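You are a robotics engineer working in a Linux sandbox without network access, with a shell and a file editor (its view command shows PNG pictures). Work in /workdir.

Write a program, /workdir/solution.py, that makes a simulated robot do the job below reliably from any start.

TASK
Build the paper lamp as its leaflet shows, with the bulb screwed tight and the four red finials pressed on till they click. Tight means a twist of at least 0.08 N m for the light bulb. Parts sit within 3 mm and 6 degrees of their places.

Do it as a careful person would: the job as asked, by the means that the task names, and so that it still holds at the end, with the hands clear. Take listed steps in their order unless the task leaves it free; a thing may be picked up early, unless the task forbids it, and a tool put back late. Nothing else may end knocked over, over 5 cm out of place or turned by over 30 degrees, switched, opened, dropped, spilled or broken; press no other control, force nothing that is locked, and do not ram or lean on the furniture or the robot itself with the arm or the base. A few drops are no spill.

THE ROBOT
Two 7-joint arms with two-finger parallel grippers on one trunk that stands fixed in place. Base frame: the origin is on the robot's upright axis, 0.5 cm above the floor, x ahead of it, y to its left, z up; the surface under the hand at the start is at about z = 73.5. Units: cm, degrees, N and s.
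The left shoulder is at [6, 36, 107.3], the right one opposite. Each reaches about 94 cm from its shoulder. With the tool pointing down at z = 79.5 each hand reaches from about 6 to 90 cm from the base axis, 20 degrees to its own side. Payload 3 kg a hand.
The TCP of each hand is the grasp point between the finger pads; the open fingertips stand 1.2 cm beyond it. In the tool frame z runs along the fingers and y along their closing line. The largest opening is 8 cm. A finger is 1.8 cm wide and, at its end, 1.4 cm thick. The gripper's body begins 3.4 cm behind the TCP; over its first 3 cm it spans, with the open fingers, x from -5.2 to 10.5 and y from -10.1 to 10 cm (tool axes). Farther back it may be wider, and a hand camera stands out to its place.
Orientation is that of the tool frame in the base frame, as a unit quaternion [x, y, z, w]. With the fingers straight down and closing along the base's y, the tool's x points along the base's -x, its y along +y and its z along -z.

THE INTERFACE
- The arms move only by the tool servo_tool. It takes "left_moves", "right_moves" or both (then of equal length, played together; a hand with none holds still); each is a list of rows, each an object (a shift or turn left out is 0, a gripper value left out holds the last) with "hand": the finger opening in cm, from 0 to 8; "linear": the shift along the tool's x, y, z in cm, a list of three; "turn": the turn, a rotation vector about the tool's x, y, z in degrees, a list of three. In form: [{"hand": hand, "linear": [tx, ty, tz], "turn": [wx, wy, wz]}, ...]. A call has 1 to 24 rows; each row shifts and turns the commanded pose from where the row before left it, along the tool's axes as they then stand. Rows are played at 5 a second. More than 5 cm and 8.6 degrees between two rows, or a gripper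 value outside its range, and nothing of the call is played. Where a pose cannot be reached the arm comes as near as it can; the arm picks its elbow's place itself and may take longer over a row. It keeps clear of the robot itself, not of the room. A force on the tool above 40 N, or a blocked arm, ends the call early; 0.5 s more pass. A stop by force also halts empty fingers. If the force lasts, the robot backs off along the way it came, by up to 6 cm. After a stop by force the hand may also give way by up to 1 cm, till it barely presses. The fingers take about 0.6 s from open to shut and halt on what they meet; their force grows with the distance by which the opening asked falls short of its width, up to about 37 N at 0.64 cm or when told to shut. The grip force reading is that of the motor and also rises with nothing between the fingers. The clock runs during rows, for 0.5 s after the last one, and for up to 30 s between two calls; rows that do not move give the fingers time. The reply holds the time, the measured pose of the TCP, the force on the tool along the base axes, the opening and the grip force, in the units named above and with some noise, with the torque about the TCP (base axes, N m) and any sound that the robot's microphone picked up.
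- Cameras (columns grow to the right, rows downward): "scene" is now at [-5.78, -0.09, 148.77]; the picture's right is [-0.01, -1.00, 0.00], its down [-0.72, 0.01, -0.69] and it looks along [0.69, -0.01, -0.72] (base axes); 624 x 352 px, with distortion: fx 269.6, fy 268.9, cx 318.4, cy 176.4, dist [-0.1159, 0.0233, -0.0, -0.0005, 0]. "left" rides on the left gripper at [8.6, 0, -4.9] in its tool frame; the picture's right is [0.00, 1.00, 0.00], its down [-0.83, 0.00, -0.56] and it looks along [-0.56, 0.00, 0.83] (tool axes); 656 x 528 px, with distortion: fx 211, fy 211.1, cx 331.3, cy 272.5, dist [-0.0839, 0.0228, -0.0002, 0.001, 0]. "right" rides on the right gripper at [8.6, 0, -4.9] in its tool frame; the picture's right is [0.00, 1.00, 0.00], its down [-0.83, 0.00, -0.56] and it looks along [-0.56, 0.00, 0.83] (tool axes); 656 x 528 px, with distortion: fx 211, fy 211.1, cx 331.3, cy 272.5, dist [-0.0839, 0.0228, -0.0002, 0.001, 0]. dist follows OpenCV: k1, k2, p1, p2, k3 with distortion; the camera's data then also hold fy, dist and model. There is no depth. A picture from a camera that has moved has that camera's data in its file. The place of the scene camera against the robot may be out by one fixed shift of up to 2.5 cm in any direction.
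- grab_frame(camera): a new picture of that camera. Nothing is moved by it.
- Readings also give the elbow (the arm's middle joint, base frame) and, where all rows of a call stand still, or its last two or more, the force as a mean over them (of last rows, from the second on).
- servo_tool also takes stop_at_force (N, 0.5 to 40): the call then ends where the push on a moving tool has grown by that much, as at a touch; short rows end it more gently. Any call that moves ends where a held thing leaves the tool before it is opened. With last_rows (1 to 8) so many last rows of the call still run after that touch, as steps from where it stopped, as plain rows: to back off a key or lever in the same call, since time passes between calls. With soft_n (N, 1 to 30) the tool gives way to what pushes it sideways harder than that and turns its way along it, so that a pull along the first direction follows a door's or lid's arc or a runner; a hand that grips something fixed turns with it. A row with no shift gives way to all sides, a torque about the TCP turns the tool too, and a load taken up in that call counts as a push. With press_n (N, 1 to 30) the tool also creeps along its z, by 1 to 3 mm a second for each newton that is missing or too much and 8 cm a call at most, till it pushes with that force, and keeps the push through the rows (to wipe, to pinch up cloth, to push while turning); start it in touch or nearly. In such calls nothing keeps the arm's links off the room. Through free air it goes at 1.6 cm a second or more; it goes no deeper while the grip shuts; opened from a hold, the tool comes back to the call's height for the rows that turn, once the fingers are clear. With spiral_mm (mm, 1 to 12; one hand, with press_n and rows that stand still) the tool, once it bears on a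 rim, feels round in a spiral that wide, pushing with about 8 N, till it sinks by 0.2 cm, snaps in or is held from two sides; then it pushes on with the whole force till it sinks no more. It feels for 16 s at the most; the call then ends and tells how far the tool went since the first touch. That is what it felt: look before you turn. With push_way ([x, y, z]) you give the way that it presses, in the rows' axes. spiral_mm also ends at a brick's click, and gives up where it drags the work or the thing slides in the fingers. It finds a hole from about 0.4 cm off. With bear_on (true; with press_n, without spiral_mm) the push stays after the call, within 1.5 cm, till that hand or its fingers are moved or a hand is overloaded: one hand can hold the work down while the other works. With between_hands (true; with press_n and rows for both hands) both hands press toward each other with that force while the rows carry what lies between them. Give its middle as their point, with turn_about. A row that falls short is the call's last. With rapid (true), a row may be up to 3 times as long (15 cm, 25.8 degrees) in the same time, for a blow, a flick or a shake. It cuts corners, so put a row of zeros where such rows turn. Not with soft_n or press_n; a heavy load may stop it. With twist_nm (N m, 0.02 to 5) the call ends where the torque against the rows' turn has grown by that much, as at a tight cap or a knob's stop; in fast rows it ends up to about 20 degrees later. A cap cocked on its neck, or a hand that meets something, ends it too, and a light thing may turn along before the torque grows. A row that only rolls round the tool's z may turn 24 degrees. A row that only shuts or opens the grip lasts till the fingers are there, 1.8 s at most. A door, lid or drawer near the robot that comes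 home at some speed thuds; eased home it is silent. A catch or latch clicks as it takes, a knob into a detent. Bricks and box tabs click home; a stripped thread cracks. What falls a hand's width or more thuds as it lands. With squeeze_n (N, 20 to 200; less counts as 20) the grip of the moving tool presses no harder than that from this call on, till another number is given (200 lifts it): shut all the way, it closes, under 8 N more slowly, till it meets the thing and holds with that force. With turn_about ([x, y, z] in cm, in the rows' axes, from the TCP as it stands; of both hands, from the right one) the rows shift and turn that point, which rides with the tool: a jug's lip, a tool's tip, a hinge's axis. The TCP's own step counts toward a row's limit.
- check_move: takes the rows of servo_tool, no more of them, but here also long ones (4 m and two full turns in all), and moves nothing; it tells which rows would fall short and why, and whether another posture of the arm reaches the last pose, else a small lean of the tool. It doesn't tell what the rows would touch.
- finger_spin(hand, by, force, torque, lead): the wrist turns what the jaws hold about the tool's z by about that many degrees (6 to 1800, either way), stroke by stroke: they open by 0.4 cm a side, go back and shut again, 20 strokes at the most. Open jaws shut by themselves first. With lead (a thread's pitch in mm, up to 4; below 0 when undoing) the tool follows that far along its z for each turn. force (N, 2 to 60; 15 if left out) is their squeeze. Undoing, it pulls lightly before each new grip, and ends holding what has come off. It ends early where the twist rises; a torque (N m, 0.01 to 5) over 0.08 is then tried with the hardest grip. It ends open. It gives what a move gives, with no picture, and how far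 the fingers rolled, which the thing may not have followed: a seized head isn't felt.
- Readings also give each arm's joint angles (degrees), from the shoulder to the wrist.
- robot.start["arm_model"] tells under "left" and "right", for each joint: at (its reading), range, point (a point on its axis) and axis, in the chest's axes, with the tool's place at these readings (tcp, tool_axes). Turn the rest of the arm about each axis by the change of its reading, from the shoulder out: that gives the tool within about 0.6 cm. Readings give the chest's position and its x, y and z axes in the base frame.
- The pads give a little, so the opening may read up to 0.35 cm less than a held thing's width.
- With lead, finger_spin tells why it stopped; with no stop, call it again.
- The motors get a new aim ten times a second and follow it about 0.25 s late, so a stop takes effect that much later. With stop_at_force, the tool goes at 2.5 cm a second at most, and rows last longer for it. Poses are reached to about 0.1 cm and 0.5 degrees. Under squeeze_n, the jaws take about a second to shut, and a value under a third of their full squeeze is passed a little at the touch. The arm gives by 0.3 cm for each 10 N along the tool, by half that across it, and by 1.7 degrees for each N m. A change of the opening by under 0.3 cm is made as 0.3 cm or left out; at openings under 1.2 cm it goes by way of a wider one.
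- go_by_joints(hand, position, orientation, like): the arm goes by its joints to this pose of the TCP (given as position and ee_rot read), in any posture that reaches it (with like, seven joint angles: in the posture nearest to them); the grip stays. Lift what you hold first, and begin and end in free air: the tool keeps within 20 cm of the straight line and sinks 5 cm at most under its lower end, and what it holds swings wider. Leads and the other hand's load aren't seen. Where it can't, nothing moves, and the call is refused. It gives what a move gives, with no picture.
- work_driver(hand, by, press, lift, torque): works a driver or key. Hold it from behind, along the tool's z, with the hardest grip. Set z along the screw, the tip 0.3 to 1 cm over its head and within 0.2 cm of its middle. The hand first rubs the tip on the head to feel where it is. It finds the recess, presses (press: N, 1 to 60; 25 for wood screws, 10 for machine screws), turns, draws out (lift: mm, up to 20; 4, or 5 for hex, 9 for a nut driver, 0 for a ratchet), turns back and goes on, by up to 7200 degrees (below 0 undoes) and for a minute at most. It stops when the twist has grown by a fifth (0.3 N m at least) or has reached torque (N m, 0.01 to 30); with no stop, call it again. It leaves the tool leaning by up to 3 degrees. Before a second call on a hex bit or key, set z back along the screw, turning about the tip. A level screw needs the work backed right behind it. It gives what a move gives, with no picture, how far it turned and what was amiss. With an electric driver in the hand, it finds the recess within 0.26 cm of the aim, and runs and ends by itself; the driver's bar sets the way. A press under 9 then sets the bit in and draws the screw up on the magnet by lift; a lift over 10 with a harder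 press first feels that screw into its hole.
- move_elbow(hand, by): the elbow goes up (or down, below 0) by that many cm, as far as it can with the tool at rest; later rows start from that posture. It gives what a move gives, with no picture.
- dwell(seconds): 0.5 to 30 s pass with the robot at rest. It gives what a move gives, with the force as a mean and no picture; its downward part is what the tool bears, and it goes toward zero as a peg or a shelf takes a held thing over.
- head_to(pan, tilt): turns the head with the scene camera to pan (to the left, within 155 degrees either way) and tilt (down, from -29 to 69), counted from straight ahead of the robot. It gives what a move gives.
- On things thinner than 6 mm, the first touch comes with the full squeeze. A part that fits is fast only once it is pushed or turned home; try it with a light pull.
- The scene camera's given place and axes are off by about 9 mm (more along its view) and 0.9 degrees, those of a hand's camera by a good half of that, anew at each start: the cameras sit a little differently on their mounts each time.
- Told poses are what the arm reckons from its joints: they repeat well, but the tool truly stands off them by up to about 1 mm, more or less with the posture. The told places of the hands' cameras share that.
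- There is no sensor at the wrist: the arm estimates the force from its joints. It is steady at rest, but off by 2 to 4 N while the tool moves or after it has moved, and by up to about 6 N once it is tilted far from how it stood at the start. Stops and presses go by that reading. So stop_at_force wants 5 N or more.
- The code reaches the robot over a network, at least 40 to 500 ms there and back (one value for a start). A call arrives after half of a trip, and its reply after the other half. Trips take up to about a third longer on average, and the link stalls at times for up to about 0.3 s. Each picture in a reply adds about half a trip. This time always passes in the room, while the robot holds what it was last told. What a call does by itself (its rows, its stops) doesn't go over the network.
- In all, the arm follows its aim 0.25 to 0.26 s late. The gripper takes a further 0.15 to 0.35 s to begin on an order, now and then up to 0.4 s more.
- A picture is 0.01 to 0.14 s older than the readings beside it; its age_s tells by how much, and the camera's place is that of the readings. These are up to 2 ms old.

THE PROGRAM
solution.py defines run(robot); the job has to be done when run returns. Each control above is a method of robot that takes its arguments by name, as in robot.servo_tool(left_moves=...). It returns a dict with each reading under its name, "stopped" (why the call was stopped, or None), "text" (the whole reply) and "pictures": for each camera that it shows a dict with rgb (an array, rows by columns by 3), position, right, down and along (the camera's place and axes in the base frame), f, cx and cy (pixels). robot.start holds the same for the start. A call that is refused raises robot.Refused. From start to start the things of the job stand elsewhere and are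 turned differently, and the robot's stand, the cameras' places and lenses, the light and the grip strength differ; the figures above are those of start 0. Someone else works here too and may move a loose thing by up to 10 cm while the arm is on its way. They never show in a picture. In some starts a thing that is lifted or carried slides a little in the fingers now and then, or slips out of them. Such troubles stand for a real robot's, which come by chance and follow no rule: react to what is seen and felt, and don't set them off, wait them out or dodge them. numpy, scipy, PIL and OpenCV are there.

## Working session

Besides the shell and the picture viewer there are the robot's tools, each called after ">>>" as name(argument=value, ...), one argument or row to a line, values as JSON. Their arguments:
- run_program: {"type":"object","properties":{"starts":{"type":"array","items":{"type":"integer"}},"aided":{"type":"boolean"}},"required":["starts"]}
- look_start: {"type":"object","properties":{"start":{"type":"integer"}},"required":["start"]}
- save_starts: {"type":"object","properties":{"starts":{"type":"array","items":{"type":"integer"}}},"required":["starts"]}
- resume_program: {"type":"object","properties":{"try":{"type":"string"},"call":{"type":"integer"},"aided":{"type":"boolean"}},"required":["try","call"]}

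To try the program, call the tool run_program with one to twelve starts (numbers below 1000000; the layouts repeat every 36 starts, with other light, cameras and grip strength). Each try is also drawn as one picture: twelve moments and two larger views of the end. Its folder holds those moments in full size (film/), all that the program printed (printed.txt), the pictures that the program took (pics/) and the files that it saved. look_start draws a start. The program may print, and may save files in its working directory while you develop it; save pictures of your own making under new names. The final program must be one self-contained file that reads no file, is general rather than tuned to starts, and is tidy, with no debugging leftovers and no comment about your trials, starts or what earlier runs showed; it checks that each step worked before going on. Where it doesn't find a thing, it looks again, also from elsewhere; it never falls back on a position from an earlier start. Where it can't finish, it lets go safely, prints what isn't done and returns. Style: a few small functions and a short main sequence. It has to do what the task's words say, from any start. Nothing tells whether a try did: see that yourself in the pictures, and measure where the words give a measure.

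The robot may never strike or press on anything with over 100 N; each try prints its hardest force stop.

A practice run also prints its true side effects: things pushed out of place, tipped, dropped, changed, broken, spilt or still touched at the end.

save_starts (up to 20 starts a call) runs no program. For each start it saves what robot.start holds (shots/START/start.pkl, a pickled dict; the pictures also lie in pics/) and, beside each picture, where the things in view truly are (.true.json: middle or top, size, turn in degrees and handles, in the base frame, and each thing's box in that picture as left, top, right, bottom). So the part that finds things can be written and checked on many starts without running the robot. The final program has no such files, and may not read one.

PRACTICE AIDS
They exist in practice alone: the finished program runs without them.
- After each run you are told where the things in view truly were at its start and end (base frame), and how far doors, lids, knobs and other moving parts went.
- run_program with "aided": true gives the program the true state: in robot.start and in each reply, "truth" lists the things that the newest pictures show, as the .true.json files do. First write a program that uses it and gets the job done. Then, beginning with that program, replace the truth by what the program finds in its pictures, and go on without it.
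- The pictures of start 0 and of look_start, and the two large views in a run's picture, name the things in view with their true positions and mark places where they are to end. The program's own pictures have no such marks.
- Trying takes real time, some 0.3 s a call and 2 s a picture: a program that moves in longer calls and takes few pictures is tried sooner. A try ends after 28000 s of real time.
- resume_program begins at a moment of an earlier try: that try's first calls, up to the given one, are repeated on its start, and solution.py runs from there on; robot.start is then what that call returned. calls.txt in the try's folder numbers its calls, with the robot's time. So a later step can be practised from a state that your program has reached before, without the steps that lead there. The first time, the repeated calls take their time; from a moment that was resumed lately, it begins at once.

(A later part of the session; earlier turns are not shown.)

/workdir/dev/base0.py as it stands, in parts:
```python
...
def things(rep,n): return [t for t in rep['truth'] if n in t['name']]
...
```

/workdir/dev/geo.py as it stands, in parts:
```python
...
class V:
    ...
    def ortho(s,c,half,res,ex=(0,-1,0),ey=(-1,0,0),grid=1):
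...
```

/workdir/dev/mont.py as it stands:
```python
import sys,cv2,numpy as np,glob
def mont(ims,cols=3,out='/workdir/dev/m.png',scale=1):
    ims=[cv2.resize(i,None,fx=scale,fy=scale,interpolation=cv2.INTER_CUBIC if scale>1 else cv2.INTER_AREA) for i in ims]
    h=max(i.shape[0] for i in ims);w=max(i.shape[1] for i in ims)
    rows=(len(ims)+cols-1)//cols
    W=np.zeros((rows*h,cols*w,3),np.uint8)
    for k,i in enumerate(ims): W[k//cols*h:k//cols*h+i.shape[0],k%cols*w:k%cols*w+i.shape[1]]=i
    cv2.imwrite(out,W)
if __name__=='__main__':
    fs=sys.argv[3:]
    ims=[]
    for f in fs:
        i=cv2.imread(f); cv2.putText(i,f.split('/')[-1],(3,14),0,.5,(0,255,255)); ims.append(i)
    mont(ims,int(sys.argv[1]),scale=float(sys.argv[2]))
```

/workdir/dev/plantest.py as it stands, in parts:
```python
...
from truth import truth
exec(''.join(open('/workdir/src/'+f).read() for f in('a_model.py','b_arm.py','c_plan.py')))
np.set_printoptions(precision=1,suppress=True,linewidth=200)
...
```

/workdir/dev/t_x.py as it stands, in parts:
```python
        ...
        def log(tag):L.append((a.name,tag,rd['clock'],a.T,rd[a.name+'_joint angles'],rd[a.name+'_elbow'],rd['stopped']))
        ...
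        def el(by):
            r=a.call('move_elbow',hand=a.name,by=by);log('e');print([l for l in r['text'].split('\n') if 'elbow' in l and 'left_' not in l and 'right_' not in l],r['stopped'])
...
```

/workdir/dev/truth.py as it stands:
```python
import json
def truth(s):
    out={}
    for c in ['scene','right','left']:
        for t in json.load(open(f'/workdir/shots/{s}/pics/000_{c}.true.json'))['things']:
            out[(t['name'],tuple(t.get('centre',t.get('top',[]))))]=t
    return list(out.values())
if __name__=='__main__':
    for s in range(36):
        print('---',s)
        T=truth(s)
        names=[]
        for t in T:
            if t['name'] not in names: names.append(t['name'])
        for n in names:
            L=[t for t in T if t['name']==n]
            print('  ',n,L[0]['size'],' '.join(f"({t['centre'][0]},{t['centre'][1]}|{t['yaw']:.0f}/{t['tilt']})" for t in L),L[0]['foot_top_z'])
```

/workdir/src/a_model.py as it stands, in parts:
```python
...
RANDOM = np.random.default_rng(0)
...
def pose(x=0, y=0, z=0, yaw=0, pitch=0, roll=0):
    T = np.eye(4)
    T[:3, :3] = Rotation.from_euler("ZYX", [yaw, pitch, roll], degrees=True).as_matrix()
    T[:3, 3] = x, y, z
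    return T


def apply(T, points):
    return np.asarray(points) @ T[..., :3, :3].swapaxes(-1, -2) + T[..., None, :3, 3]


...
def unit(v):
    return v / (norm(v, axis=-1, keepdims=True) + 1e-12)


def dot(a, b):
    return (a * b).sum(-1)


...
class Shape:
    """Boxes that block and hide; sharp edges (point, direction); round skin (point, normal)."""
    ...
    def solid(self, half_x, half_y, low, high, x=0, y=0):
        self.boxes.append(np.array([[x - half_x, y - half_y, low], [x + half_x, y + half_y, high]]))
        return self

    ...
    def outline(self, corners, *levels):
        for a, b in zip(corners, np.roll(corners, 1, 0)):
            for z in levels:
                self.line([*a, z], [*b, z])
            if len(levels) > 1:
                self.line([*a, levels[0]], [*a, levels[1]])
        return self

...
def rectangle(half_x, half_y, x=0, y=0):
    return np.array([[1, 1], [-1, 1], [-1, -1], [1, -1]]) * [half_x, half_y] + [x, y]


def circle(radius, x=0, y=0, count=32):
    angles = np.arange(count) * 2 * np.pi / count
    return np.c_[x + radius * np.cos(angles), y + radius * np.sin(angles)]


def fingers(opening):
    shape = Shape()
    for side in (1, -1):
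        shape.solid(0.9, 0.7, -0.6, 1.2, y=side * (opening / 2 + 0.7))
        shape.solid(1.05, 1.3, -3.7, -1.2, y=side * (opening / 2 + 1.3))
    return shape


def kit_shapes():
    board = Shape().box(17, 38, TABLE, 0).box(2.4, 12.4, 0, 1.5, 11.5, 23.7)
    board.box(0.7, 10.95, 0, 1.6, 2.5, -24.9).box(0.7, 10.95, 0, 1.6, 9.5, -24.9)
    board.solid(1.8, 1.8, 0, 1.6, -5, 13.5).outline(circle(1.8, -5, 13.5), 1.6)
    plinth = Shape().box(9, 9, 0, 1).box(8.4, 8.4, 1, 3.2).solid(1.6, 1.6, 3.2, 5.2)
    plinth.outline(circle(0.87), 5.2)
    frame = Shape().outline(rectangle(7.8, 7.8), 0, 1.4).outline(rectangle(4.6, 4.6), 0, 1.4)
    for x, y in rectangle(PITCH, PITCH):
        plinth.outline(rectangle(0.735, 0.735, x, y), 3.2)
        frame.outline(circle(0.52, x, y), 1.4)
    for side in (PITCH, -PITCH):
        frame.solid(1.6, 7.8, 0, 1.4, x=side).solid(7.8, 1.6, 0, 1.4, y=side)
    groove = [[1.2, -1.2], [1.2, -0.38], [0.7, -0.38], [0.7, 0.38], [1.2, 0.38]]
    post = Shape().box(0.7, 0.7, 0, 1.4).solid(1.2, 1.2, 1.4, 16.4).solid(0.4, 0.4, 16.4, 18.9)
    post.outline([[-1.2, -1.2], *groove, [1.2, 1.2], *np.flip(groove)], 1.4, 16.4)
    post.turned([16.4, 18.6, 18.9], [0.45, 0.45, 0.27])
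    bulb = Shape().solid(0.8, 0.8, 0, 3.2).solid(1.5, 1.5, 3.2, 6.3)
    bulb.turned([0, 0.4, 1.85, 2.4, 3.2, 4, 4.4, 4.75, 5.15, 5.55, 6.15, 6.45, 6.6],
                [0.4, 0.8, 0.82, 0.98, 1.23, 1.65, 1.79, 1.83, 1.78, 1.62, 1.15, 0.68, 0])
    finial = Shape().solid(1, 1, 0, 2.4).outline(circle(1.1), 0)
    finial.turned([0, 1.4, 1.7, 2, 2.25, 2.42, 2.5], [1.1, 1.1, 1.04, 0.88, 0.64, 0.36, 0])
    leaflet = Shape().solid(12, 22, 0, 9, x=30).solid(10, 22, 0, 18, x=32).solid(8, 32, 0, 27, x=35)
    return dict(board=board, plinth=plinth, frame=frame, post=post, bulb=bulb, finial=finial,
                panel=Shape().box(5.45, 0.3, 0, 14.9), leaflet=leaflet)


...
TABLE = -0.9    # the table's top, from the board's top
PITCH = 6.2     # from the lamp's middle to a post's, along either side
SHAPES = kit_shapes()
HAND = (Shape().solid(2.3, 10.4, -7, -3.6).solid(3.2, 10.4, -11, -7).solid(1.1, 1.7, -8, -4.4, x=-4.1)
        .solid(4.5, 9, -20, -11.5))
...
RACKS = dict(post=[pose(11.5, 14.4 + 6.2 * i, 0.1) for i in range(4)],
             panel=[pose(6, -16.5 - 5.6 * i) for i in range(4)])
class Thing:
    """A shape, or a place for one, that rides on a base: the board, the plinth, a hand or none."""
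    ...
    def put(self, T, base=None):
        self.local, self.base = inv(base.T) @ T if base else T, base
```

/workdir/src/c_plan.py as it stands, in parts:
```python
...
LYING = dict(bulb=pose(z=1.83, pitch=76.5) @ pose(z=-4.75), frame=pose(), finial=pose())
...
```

```bash
cd /workdir && python3 - <<'E'
import pickle,numpy as np
np.set_printoptions(precision=0,suppress=True,linewidth=200)
L=pickle.load(open('runs/014_start20/el.pkl','rb'))
for h,t,c,T,q,e,st in L: print(h[0],t,c,T[:3,3],np.array(q),np.array(e),st or '')
E
```

```text
r s 0.0 [ 45. -52. 106.] [-18. -22.  -4. 142.  -2.  59. -21.] [  2. -35. 140.] 
r m 2.5 [ 55. -20. 108.] [  0.  -6.  18. 124.   2.  62.  -1.] [ 11. -34. 140.] 
r m 4.8 [ 55. -20. 108.] [  2.  -6.  15. 124.   2.  62. -46.] [ 10. -34. 140.] 
r m 7.2 [ 55. -20. 108.] [  5.  -6.  13. 124.   2.  62. -91.] [ 11. -34. 140.] 
r m 9.5 [ 55. -20. 108.] [   7.   -6.   11.  124.    1.   62. -136.] [ 10. -34. 140.] 
r m 11.9 [ 55. -20. 108.] [  10.   -6.    8.  124.    1.   62. -180.] [ 11. -34. 140.] 
r w 15.1 [ 55. -20. 108.] [  10.   -6.    8.  124.    1.   62. -180.] [ 11. -34. 140.] 
r m 17.5 [ 55. -20. 108.] [   8.   -6.   10.  124.    1.   62. -136.] [ 11. -34. 140.] 
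r m 19.9 [ 55. -20. 108.] [  6.  -6.  12. 124.   1.  62. -91.] [ 10. -34. 140.] 
r m 22.3 [ 55. -20. 108.] [  4.  -6.  14. 124.   1.  62. -46.] [ 11. -34. 140.] 
r m 24.7 [ 55. -20. 108.] [  2.  -6.  15. 124.   2.  62.  -2.] [ 11. -34. 140.] 
r m 27.1 [ 55. -20. 108.] [  1.  -6.  17. 124.   2.  62.  43.] [ 10. -34. 140.] 
r m 29.6 [ 55. -20. 108.] [ -1.  -6.  19. 124.   2.  62.  88.] [ 10. -33. 140.] 
r e 30.8 [ 55. -20. 108.] [ -1.  -6.  19. 124.   2.  62.  88.] [ 11. -33. 140.] 
r m 33.6 [ 55. -20. 108.] [  2.  -6.  16. 124.   2.  62.  21.] [ 10. -34. 140.] 
r m 36.4 [ 55. -20. 108.] [  6.  -6.  12. 124.   1.  62. -46.] [ 11. -34. 140.] 
r e 37.6 [ 55. -20. 108.] [  6.  -6.  12. 124.   1.  62. -46.] [ 10. -34. 140.] 
r m 39.3 [ 58. -12. 107.] [ 10.   5.  16. 112.  -2.  63. -44.] [ 16. -32. 138.] 
r m 41.0 [ 62.  -3. 106.] [ 11.  18.  23.  97.  -8.  66. -40.] [ 22. -30. 135.] 
r m 42.5 [ 65.   5. 105.] [ 18.  34.  23.  75. -13.  73. -38.] [ 28. -25. 129.] 
r m 44.3 [ 69.  -7. 103.] [  6.  31.  25.  83. -13.  69. -73.] [ 28. -30. 131.] 
r m 46.2 [ 74. -18. 102.] [  -5.   32.   26.   84.  -15.   67. -107.] [ 29. -35. 130.] 
r m 48.2 [ 78. -30. 100.] [ -15.   38.   27.   78.  -18.   68. -141.] [ 31. -39. 128.] 
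r m 50.0 [ 67. -27. 103.] [ -21.   16.   33.  106.  -10.   61. -143.] [ 22. -37. 136.] 
r m 51.8 [ 56. -23. 107.] [ -22.   -6.   35.  125.    4.   60. -153.] [ 11. -33. 139.] 
r m 53.6 [ 45. -20. 110.] [ -14.  -28.   33.  138.   16.   67. -163.] [ -1. -30. 138.] 
r e 55.1 [ 45. -20. 110.] [  -5.  -26.   25.  138.   12.   66. -160.] [ -1. -32. 139.] 
r m 56.9 [ 50. -17. 108.] [ -10.  -22.   34.  141.    9.   45. -136.] [  1. -31. 139.] 
r m 58.7 [ 55. -13. 107.] [ -21.  -15.   48.  140.   -4.   25. -108.] [  6. -29. 139.] 
r m 60.7 [ 60. -10. 105.] [-65.  -8.  89. 134. -35.  14. -64.] [ 12. -28. 139.] 
r m 62.5 [ 60. -10. 105.] [-79. -14. 107. 122. -20.  41. -76.] [ 12. -25. 137.] 
r m 64.3 [ 60. -10. 105.] [-90. -27. 116. 106.  -8.  66. -84.] [ 13. -18. 134.] 
r m 65.9 [ 60. -10. 105.] [-98. -37. 121.  92.  -4.  84. -87.] [ 16. -15. 130.] 
r m 67.8 [ 60. -10. 105.] [-99. -26. 121. 101.   5.  72. -94.] [ 16. -20. 134.] 
r m 69.8 [ 60. -10. 105.] [-104.  -15.  125.  111.   20.   60. -103.] [ 16. -26. 137.] 
r m 71.5 [ 60. -10. 105.] [-109.  -10.  127.  116.   40.   55. -116.] [ 16. -28. 138.] 
r m 73.2 [ 60. -10. 105.] [-112.  -10.  128.  118.   56.   58. -125.] [ 16. -29. 137.] 
r e 74.4 [ 60. -10. 105.] [-112.  -10.  128.  118.   56.   58. -125.] [ 16. -29. 137.] 
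r m 76.4 [ 53. -19. 106.] [-117.   14.  132.  134.   20.   50.  -74.] [ 10. -41. 139.] 
r m 78.6 [ 47. -27. 107.] [-132.   30.  142.  144.   -7.   58.  -25.] [  3. -47. 138.] 
r m 80.9 [ 40. -36. 108.] [-136.   49.  142.  151.  -29.   73.   26.] [ -4. -53. 133.] 
r e 82.7 [ 40. -36. 108.] [-160.   40.  162.  153.  -12.   67.   11.] [ -7. -43. 136.] 
l s 82.7 [ 49.  40. 104.] [ -5. -18.  -1. 144.  -0.  54.  -5.] [  4.  36. 140.] 
l m 85.1 [ 55.  20. 108.] [  7.  -6.  11. 124.   1.  62.  -1.] [ 11.  34. 140.] 
l m 87.5 [ 55.  20. 108.] [  9.  -6.   9. 124.   1.  62. -46.] [ 11.  34. 140.] 
l m 89.9 [ 55.  20. 108.] [ 11.  -6.   7. 124.   1.  62. -90.] [ 11.  34. 140.] 
l m 92.3 [ 55.  20. 108.] [  13.   -6.    5.  124.    0.   62. -135.] [ 11.  34. 140.] 
l m 94.9 [ 55.  20. 108.] [  15.   -6.    3.  124.    1.   62. -180.] [ 11.  34. 140.] 
l w 97.9 [ 55.  20. 108.] [  15.   -6.    3.  124.    1.   62. -180.] [ 11.  34. 140.] 
l m 100.2 [ 55.  20. 108.] [  13.   -6.    5.  124.    1.   62. -135.] [ 11.  34. 140.] 
l m 102.7 [ 55.  20. 108.] [ 11.  -6.   7. 124.   1.  62. -91.] [ 11.  34. 140.] 
l m 105.1 [ 55.  20. 108.] [  9.  -6.   9. 124.   1.  62. -45.] [ 11.  34. 140.] 
l m 107.6 [ 55.  20. 108.] [  7.  -6.  10. 124.   1.  62.  -1.] [ 11.  34. 140.] 
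l m 110.0 [ 55.  20. 108.] [  5.  -6.  12. 124.   1.  62.  44.] [ 11.  34. 140.] 
l m 112.3 [ 55.  20. 108.] [  3.  -6.  14. 124.   2.  62.  89.] [ 10.  34. 140.] 
l e 113.7 [ 55.  20. 108.] [  3.  -6.  14. 124.   2.  62.  88.] [ 11.  34. 140.] 
l m 116.5 [ 55.  20. 108.] [  6.  -6.  11. 124.   2.  62.  21.] [ 11.  34. 140.] 
l m 119.4 [ 55.  20. 108.] [ 10.  -6.   8. 124.   1.  61. -46.] [ 11.  34. 140.] 
l e 120.7 [ 55.  20. 108.] [ 10.  -6.   8. 124.   1.  62. -45.] [ 11.  34. 140.] 
l m 122.5 [ 47.  22. 108.] [  8. -20.   9. 138.   3.  62. -25.] [  3.  35. 140.] 
l m 124.3 [ 40.  25. 108.] [  5. -35.  12. 150.   8.  65.  -7.] [ -6.  35. 138.] 
l e 125.6 [ 40.  25. 108.] [  5. -35.  12. 150.   8.  65.  -7.] [ -6.  35. 138.] 
l e 127.5 [ 40.  25. 108.] [-23. -43.  36. 149.  26.  70. -23.] [ -7.  25. 135.] 
l e 129.1 [ 40.  25. 108.] [-35. -50.  45. 148.  34.  75. -30.] [ -8.  19. 132.] 
```

```bash
cd /workdir && cat > dev/kin.py <<'E'
import pickle,numpy as np
from scipy.spatial.transform import Rotation as Rot
AM=pickle.load(open('/workdir/shots/26/start.pkl','rb'))['arm_model']
def fk(h,q):
    m=AM[h];R=np.eye(3);t=np.array([0,0,107.3]);P=[];A=[]
    Rs=Rot.from_rotvec(np.array(m['axis'])*(np.array(q)-m['at'])[:,None],degrees=True).as_matrix()
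    for p,a,r in zip(np.array(m['point']),np.array(m['axis']),Rs):
        P.append(R@p+t);A.append(R@a);t=R@(p-r@p)+t;R=R@r
    T=np.eye(4);T[:3,3]=R@m['tcp']+t;T[:3,:3]=R@np.array(m['tool_axes']).T
    return T,np.array(P),np.array(A)
def ik(h,q,G,n=1):
    q=np.array(q,float)
    for i in range(n+2):
        T,P,A=fk(h,q);J=np.r_[np.cross(A,T[:3,3]-P).T/100,A.T]
        e=np.r_[(G-T)[:3,3]/100,Rot.from_matrix(G[:3,:3]@T[:3,:3].T).as_rotvec()]/max(1,n-i)
        q+=np.degrees(J.T@np.linalg.solve(J@J.T+1e-5*np.eye(6),e))
    return q
if __name__=='__main__':
    np.set_printoptions(precision=0,suppress=True,linewidth=200)
    for q in([-123.1, 27.9, 131.3, 140.3, -24.6, 61.0, -45.2],[-127.8, 32.1, 135.5, 143.4, -25.7, 62.9, -31.2]):print(fk('left',q)[1][2:5].ravel())
    L=pickle.load(open('runs/014_start20/el.pkl','rb'))
    q=None
    for i,(h,t,c,T,qq,e,st) in enumerate(L):
        if t=='m':q=ik(h,q,T,10)
        else:
            if q is not None:print(np.array(L[i-1][4]),q)
            q=qq
E
python3 dev/kin.py; cd dev; cat > m7.py <<'E'
from geo import *
D=pickle.load(open('/workdir/runs/011_start12/views.pkl','rb'))
ims=[V(D[0]['pic']).ortho([70,30,74.9],40,.1,grid=5),V(D[1]['pic']).ortho([70,-55,74.9],40,.1,grid=5)]
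mont(ims,2)
E
python3 m7.py
```

```text
[ -2.  48. 135.   6.  48. 138.  41.  36. 126.]
[ -4.  49. 134.   3.  49. 137.  39.  37. 126.]
[  10.   -6.    8.  124.    1.   62. -180.] [   7.   -6.   11.  124.    1.   62. -181.]
[ -1.  -6.  19. 124.   2.  62.  88.] [ -3.  -6.  20. 124.   2.  62.  88.]
[  6.  -6.  12. 124.   1.  62. -46.] [  5.  -6.  13. 124.   1.  62. -46.]
[ -14.  -28.   33.  138.   16.   67. -163.] [ -10.  -27.   29.  138.   14.   67. -162.]
[-112.  -10.  128.  118.   56.   58. -125.] [-114.  -10.  130.  118.   56.   58. -125.]
[-136.   49.  142.  151.  -29.   73.   26.] [-159.   41.  161.  153.  -13.   67.   12.]
[-160.   40.  162.  153.  -12.   67.   11.] [-160.2, 40.1, 162.3, 152.6, -12.4, 66.6, 10.9]
[  15.   -6.    3.  124.    1.   62. -180.] [  14.   -6.    4.  124.    1.   62. -181.]
[  3.  -6.  14. 124.   2.  62.  89.] [  3.  -6.  15. 124.   2.  62.  88.]
[ 10.  -6.   8. 124.   1.  61. -46.] [  9.  -6.   9. 124.   1.  61. -46.]
[  5. -35.  12. 150.   8.  65.  -7.] [  6. -35.  11. 150.   7.  65.  -6.]
[  5. -35.  12. 150.   8.  65.  -7.] [4.7, -35.4, 12.0, 150.4, 7.8, 64.7, -6.9]
[-23. -43.  36. 149.  26.  70. -23.] [-23.4, -43.3, 36.4, 149.3, 25.8, 70.0, -22.7]
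```

View /workdir/dev/m.png

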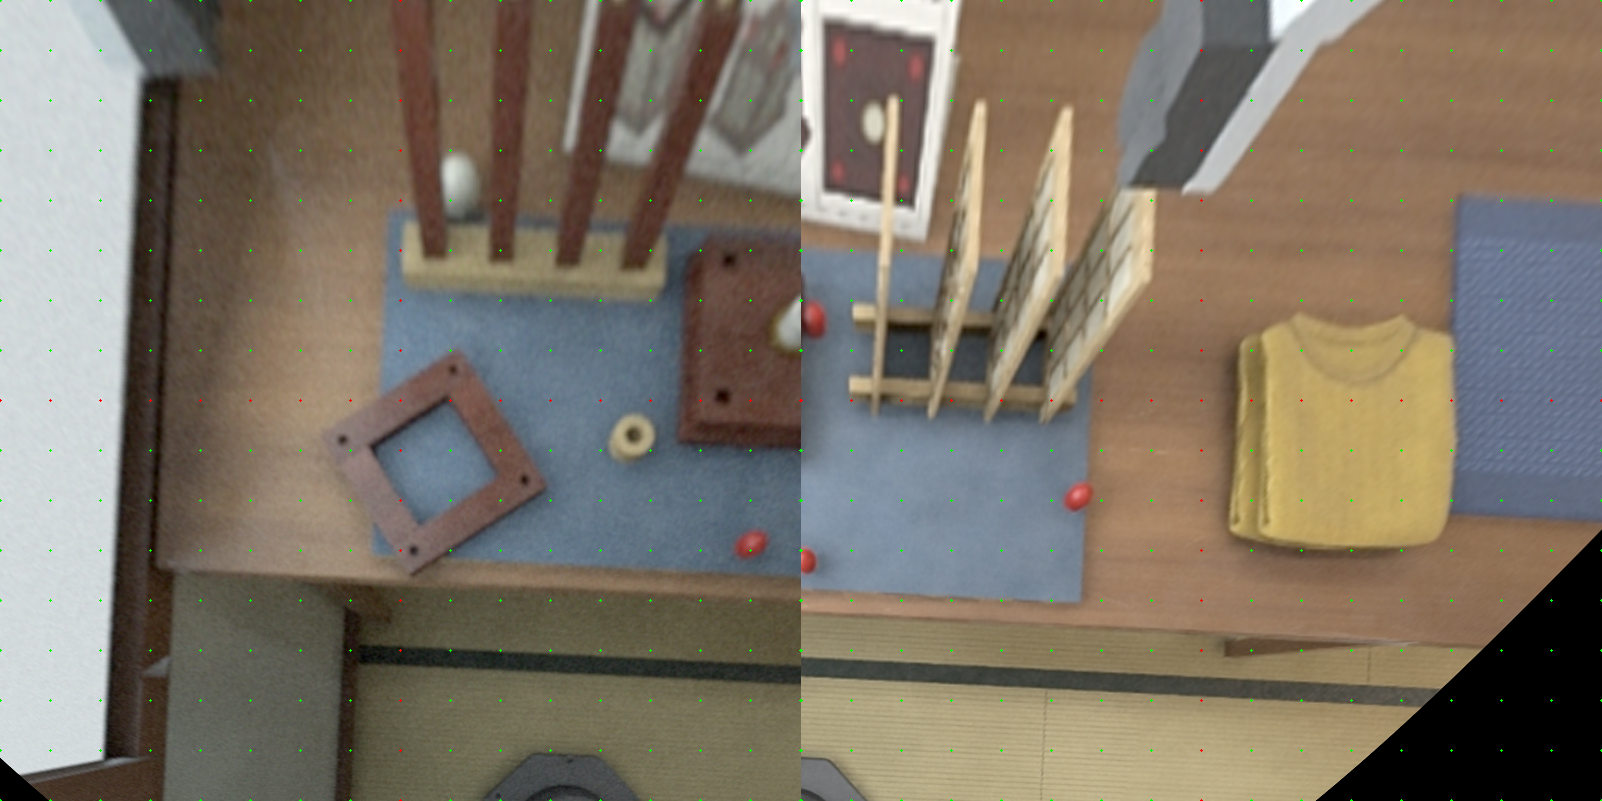

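```bash
cd /workdir/src && python3 - <<'E'
s=open('a_model.py').read()
s=s.replace('''    leaflet = Shape().solid(12, 22, 0, 9, x=30).solid(10, 22, 0, 18, x=32).solid(8, 32, 0, 27, x=35)
''','''    leaflet = Shape().outline(rectangle(14.85, 21, x=14.85), 0)
    for x in np.arange(1.5, 30, 3):
        leaflet.solid(1.6, 21.5, -1, 0, x=x)
''')
s=s.replace('''                panel=Shape().box(5.45, 0.3, 0, 14.9), leaflet=leaflet)''','''                panel=Shape().box(5.45, 0.3, 0, 14.9), leaflet=leaflet,
                wall=Shape().solid(70, 5, 0, 100, y=WALL + 5))''')
s=s.replace('''PITCH = 6.2 ''','''WALL = 59       # the wall on the left, from the board's middle
PITCH = 6.2 ''')
open('a_model.py','w').write(s)
E
cat > d_see.py <<'E'
# ---------------------------------------------------------------- seeing

class View:
    def __init__(self, arm, picture):
        self.arm, self.tool, self.picture = arm, arm.T, picture
        self.own_boxes = HAND.boxes + [box + [[-0.3], [0.3]] for box in fingers(arm.width).boxes]
        self.rgb = cv2.GaussianBlur(np.float32(picture["rgb"]), (0, 0), 0.7)
        slope = (cv2.Sobel(self.rgb, -1, 1, 0) + 1j * cv2.Sobel(self.rgb, -1, 0, 1)) / 8
        doubled = (slope ** 2).sum(2)
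        doubled /= np.sqrt(abs(doubled) + 1e-6)
        self.edges = np.dstack([doubled.real, doubled.imag])

    @property
    def T(self):
        return self.tool @ self.arm.mount

    def pixels(self, points):
        x, y, z = np.moveaxis(apply(inv(self.T), points), -1, 0)
        x, y = (x / z.clip(0.1)).clip(-3, 3), (y / z.clip(0.1)).clip(-3, 3)
        k1, k2, p1, p2, _ = self.picture["dist"]
        r = x * x + y * y
        bend = 1 + k1 * r + k2 * r * r + 2 * p1 * y + 2 * p2 * x
        return np.stack([self.picture["f"] * (x * bend + p2 * r) + self.picture["cx"],
                         self.picture["fy"] * (y * bend + p1 * r) + self.picture["cy"]], -1)

    def sees(self, points, things):
        """Which points are in the picture and hidden by none of the things, nor by the hand."""
        pixels = self.pixels(points)
        seen = ((pixels > 4) & (pixels < np.array(self.rgb.shape[1::-1]) - 5)).all(1)
        for T, boxes in [(self.tool, self.own_boxes)] + [(t.T, t.shape.boxes) for t in things]:
            eye = apply(inv(T), self.T[None, :3, 3]).T
            reach = 1 / (apply(inv(T), points[seen]).T.copy() - eye + 1e-9)
            clear = True
            for low, high in boxes:
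                a, b = (low[:, None] + 0.03 - eye) * reach, (high[:, None] - 0.03 - eye) * reach
                enter, leave = np.minimum(a, b).max(0), np.maximum(a, b).min(0)
                clear = clear & ((enter > leave) | (leave < 0) | (leave > 1))
            seen[seen] = clear
        return seen

    def contours(self, group, things):
        """Points of the group at which the picture should show an edge, and its normals there."""
        found = []
        for thing in group:
            skin = thing.shape.skin
            sight = unit(skin[:, :3] - apply(inv(thing.T), self.T[None, :3, 3]))
            rim = np.c_[skin[:, :3], np.cross(sight, skin[:, 3:])][abs(dot(sight, skin[:, 3:])) < 0.05]
            lines = np.r_[thing.shape.edges, rim]
            found.append(np.c_[apply(thing.T, lines[:, :3]), lines[:, 3:] @ thing.T[:3, :3].T])
        lines = np.concatenate(found)
        lines = lines[self.sees(lines[:, :3], things)]
        lines = lines[np.unique(self.pixels(lines[:, :3]) // 3 @ [1, 1000], return_index=True)[1]]
        along = unit(self.pixels(lines[:, :3] + 0.01 * lines[:, 3:]) - self.pixels(lines[:, :3]))
        return lines[:, :3], along[:, ::-1] * [1, -1]

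    def profiles(self, points, normals):
        """How strong an edge runs across each normal, at each of the OFFSETS from its point."""
        places = np.float32(self.pixels(points)[:, None] + OFFSETS[:, None] * normals[:, None])
        edges = cv2.remap(self.edges, places, None, cv2.INTER_CUBIC) if len(points) else places
        return dot(edges, np.c_[normals ** 2 @ [1, -1], 2 * normals.prod(1)][:, None]).clip(0)

    def hues(self, points):
        """Red and blue against green, as logarithms, at a grid of points."""
        colour = np.log(cv2.remap(self.rgb, np.float32(self.pixels(points)), None, cv2.INTER_LINEAR) + 3)
        return colour[..., 0] - colour[..., 1], colour[..., 2] - colour[..., 1]


OFFSETS = np.arange(-24, 24.1, 0.5)    # pixels


def peaks(profiles):
    """The edges in the profiles: how sure each is (0 to 1), and its exact offset."""
    before, after = np.roll(profiles, 1, 1), np.roll(profiles, -1, 1)
    sure = profiles ** 2 / (profiles ** 2 + 25) * ((profiles >= before) & (profiles > after))
    sure[:, [0, -1]] = 0
    before, after = np.roll(profiles, 2, 1), np.roll(profiles, -2, 1)
    return sure, OFFSETS + (0.5 * (after - before) / (2 * profiles - before - after).clip(1e-3)).clip(-1, 1)


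def coarse_change(slopes, sure):
    """Tries random changes, ever closer round the best, for the one that meets the most edges."""
    some = RANDOM.permutation(len(slopes))[:600]
    slopes, sure, best = slopes[some], sure[some], np.zeros((1, slopes.shape[1]))
    for scale in (1.2, 0.5, 0.25, 0.12, 0.06):
        tries = np.r_[best, RANDOM.choice(best, 1500) + RANDOM.normal(0, scale, (1500, slopes.shape[1]))]
        width = 1.5 + 0.4 * scale * np.median(norm(slopes, axis=1))
        near = np.max([np.roll(sure, k, 1) * np.exp(-(k / width) ** 2) for k in range(-12, 13)], 0)
        index = (2 * (tries @ slopes.T - OFFSETS[0]) + 0.5).clip(0, len(OFFSETS) - 1).astype(int)
        score = near[np.arange(len(near)), index].mean(1) - 0.004 * dot(tries, tries)
        best = tries[np.argsort(-score)[:12]]
    return best[0]


def fine_change(slopes, sure, offsets, change, so_far):
    """Least squares on the nearest edges; also gives the share of points that lie on an edge."""
    rows = np.arange(len(slopes))
    for window in (2, 1.5, 1.2, 1, 1):
        misses = offsets - (slopes @ change)[:, None]
        weights = sure / (1 + (misses / window) ** 2) ** 2
        nearest = weights.argmax(1)
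        weighted = slopes.T * weights[rows, nearest]
        change = np.linalg.solve(weighted @ slopes + np.eye(len(change)),
                                 weighted @ offsets[rows, nearest] - so_far)
    return change, weights[rows, nearest].mean()


def fit(world, thing, views, spread, mount_spread=(0,) * 6):
    """Moves a thing, with what rides on it, onto the edges in the views; tells how well they agree.

    The spread says how far x, y, z, yaw, pitch and roll may be off. With a mount spread, the place
    of the views' camera on its hand is corrected as well.
    """
    group = [thing] + [t for t in world.things if t.base is thing]
    spreads, so_far, arm = np.r_[spread, mount_spread], np.zeros(12), views[0].arm
    pivot = thing.pivot()
    about = lambda frame, change: frame @ pose(*change) @ inv(frame)
    for turn in range(3):
        slopes, profiles = [], []
        for view in views:
            points, normals = view.contours(group, {thing, *world.things})
            nudges = np.array([about(view.T, -d[6:]) @ about(pivot, d[:6]) for d in np.diag(spreads) / 100])
            slopes.append(100 * dot(view.pixels(apply(nudges, points)) - view.pixels(points), normals).T)
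            profiles.append(view.profiles(points, normals))
        slopes, (sure, offsets) = np.concatenate(slopes), peaks(np.concatenate(profiles))
        if len(slopes) < 8:
            return 0
        change = np.zeros(12) if turn else coarse_change(slopes, sure)
        change, agreement = fine_change(slopes, sure, offsets, change, so_far)
        so_far += change
        thing.put(about(pivot, change[:6] * spread) @ thing.T, thing.base)
        arm.mount = arm.mount @ pose(*change[6:] * mount_spread)
    return agreement


def fit_best(world, thing, guesses, views, spread):
    """Fits from each guess and keeps the best."""
    results = []
    for T in guesses:
        thing.put(T, thing.base)
        results.append((fit(world, thing, views, spread), thing.T))
    agreement, T = max(results, key=lambda result: result[0], default=(0, thing.T))
    thing.put(T, thing.base)
    return agreement


COLOURS = dict(board=lambda red, blue: blue - red > 0.1,
               plinth=lambda red, blue: blue - red < 0.08,
               frame=lambda red, blue: blue - red < 0.08,
               bulb=lambda red, blue: (abs(red) < 0.13) & (blue > -0.22) & (blue - red < 0.13),
               finial=lambda red, blue: red > 0.62)


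def sightings(world, thing, views, yaws):
    """Poses on the work surface at which the views show the thing's colour and outline, best first."""
    cell, lying = 0.4, LYING.get(thing.name, pose())
    boxes = [apply(lying, list(product(*box.T))) for box in thing.shape.boxes]
    grid = np.dstack(np.mgrid[-40:40:cell, -64:64:cell])
    points = apply(world.board.T, np.dstack([grid, np.full(grid.shape[:2], boxes[0][:, 2].mean())]))
    limits = dict(board=(40, 64), plinth=(16, 37), frame=(16, 37)).get(thing.name, (28, 52))
    region = (abs(grid) < limits).all(2)
    votes, counts = np.zeros((2, *region.shape), np.float32)
    others = [t for t in world.things if t not in (thing, world.board) and t.base is not thing]
    for view in views:
        seen = region.copy()
        seen[region] = view.sees(points[region], others)
        votes += seen * (2.0 * COLOURS[thing.name](*view.hues(points)) - 1)
        counts += seen
    scores = np.array([cv2.filter2D(votes / (counts + 0.5), -1, footprint(boxes, yaw, cell),
                                    borderType=cv2.BORDER_CONSTANT) for yaw in yaws])
    best, found = scores.max(0), []
    while best.max() > 0.15 * scores.max() > 0 and len(found) < 4:
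        at = np.unravel_index(best.argmax(), best.shape)
        z = 0 if thing.name == "board" or (abs(grid[at]) < (17.3, 38.3)).all() else TABLE
        found.append((best.max(), world.board.T @ pose(*grid[at], z, yaws[scores[:, *at].argmax()]) @ lying))
        best[norm(grid - grid[at], axis=2) < np.abs(boxes).max()] = 0
    return found


def footprint(boxes, yaw, cell):
    """A filter for the top view of the boxes: it adds up to 1 within them, and to -0.5 round them."""
    corners = apply(pose(yaw=yaw), boxes)[..., 1::-1] / cell
    half = int(abs(corners).max()) + 6
    inside = np.zeros((2 * half + 1,) * 2, np.float32)
    for box in corners:
        cv2.fillConvexPoly(inside, cv2.convexHull(np.int32(box + half + 0.5)), 1)
    around = cv2.dilate(inside, np.ones((9, 9))) - cv2.dilate(inside, np.ones((3, 3)))
    return inside / inside.sum() - 0.5 * around / around.sum()


E
cd /workdir/dev && cat > off.py <<'E'
import sys,time,types,pickle,glob
sys.path.insert(0,'/workdir/dev')
from truth import truth
from mont import mont
exec(''.join(open(f).read() for f in sorted(glob.glob('/workdir/src/[a-z]_*.py'))))
np.set_printoptions(precision=2,suppress=True,linewidth=220)
def load(path):
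    D=pickle.load(open(path,'rb'));arms={};V=[]
    for d in D:
        a=arms.setdefault(d['cam'],types.SimpleNamespace(name=d['cam'],mount=d['told'],told_mount=d['told']))
        a.T,a.width=d['T'],d['w'];V.append(View(a,d['pic']))
    return arms,V
def xyz(T): return np.r_[T[:3,3],Rotation.from_matrix(T[:3,:3]).as_euler('ZYX',degrees=True)]
def draw(v,group,things,z=2,pad=25):
    P,n=v.contours(group,things);uv=v.pixels(P)
    if not len(uv): uv=np.array([[0,0],[655,527.]])
    lo=np.clip(uv.min(0)-pad,0,[600,480]).astype(int);hi=np.clip(uv.max(0)+pad,20,[656,528]).astype(int)
    if z>20: z=z/max(hi-lo)
    im=cv2.resize((255*(np.asarray(v.picture['rgb'])[lo[1]:hi[1],lo[0]:hi[0],::-1]/255)**.7).astype(np.uint8),None,fx=z,fy=z,interpolation=cv2.INTER_CUBIC)
    for p in ((uv-lo+.5)*z-.5): cv2.circle(im,(int(round(p[0])),int(round(p[1]))),1,(0,255,0),-1)
    return im
E
cat > s1.py <<'E'
from off import *
for path in sys.argv[1:]:
    s=int(path.split('start')[1].strip('/'));arms,V=load(path+'/views.pkl');t0=time.time()
    w=types.SimpleNamespace();w.board=Thing('board',pose(60,0,75));w.things=[w.board]+[Thing(n,R,w.board) for n in RACKS for R in RACKS[n]]
    def rep(t,a,S=()):print(f'  {t.name} {a:.2f}',xyz(t.T)[:5],np.array([x[0] for x in S]),f'{time.time()-t0:.1f}s')
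    print(s)
    S=sightings(w,w.board,V[:2],range(-30,31,2));rep(w.board,fit_best(w,w.board,[S[0][1]],V[:2],(1,1,.8,1.5,0,0)),S)
    w.plinth=Thing('plinth',pose());S=sightings(w,w.plinth,V[:2],range(0,90,5));rep(w.plinth,fit_best(w,w.plinth,[S[0][1]],V[:2],(1,1,.3,4,0,0)),S);w.things.append(w.plinth)
    for a in arms.values():
        vs=[v for v in V if v.arm is a]
        rep(w.plinth,fit(w,w.plinth,vs,(.5,.5,.5,1,0,0),(.3,.3,.3,.4,.4,.4)));print('     mount',xyz(inv(a.told_mount)@a.mount))
    rep(w.board,fit(w,w.board,V,(.5,.5,.5,1,0,0)))
    lf=Thing('leaflet',pose());rep(lf,fit_best(w,lf,[w.board.T@pose(21,y,TABLE,0,-63) for y in(-10,-5,0,5,10)],V[:2],(2,2.5,0,6,0,0)));w.things.append(lf)
    for n,yaws,sp in [('frame',range(0,90,5),(1,1,.1,4,0,0)),('bulb',range(0,360,15),(.6,.6,.4,12,4,0))]+[('finial',[0],(.4,.4,.2,0,0,0))]*5:
        t=Thing(n,pose());S=sightings(w,t,V,yaws);rep(t,fit_best(w,t,[x[1] for x in S[:1]],V,sp),S);w.things.append(t)
    pickle.dump(([(t.name,t.T) for t in w.things],{h:a.mount for h,a in arms.items()}),open(f'w{s}.pkl','wb'))
    mont([draw(V[i],w.things,w.things,1.5) for i in(0,5,8,12)],2)
E
python3 s1.py ../runs/011_start12
```

```text
12Traceback (most recent call last):
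  File "/workdir/dev/s1.py", line 7, in <module>
    S=sightings(w,w.board,V[:2],range(-30,31,2));rep(w.board,fit_best(w,w.board,[S[0][1]],V[:2],(1,1,.8,1.5,0,0)),S)
                                                             ~~~~~~~~^^^^^^^^^^^^^^^^^^^^^^^^^^^^^^^^^^^^^^^^^^^^
  File "<string>", line 607, in fit_best
  File "<string>", line 582, in fit
AttributeError: 'Thing' object has no attribute 'pivot'
```

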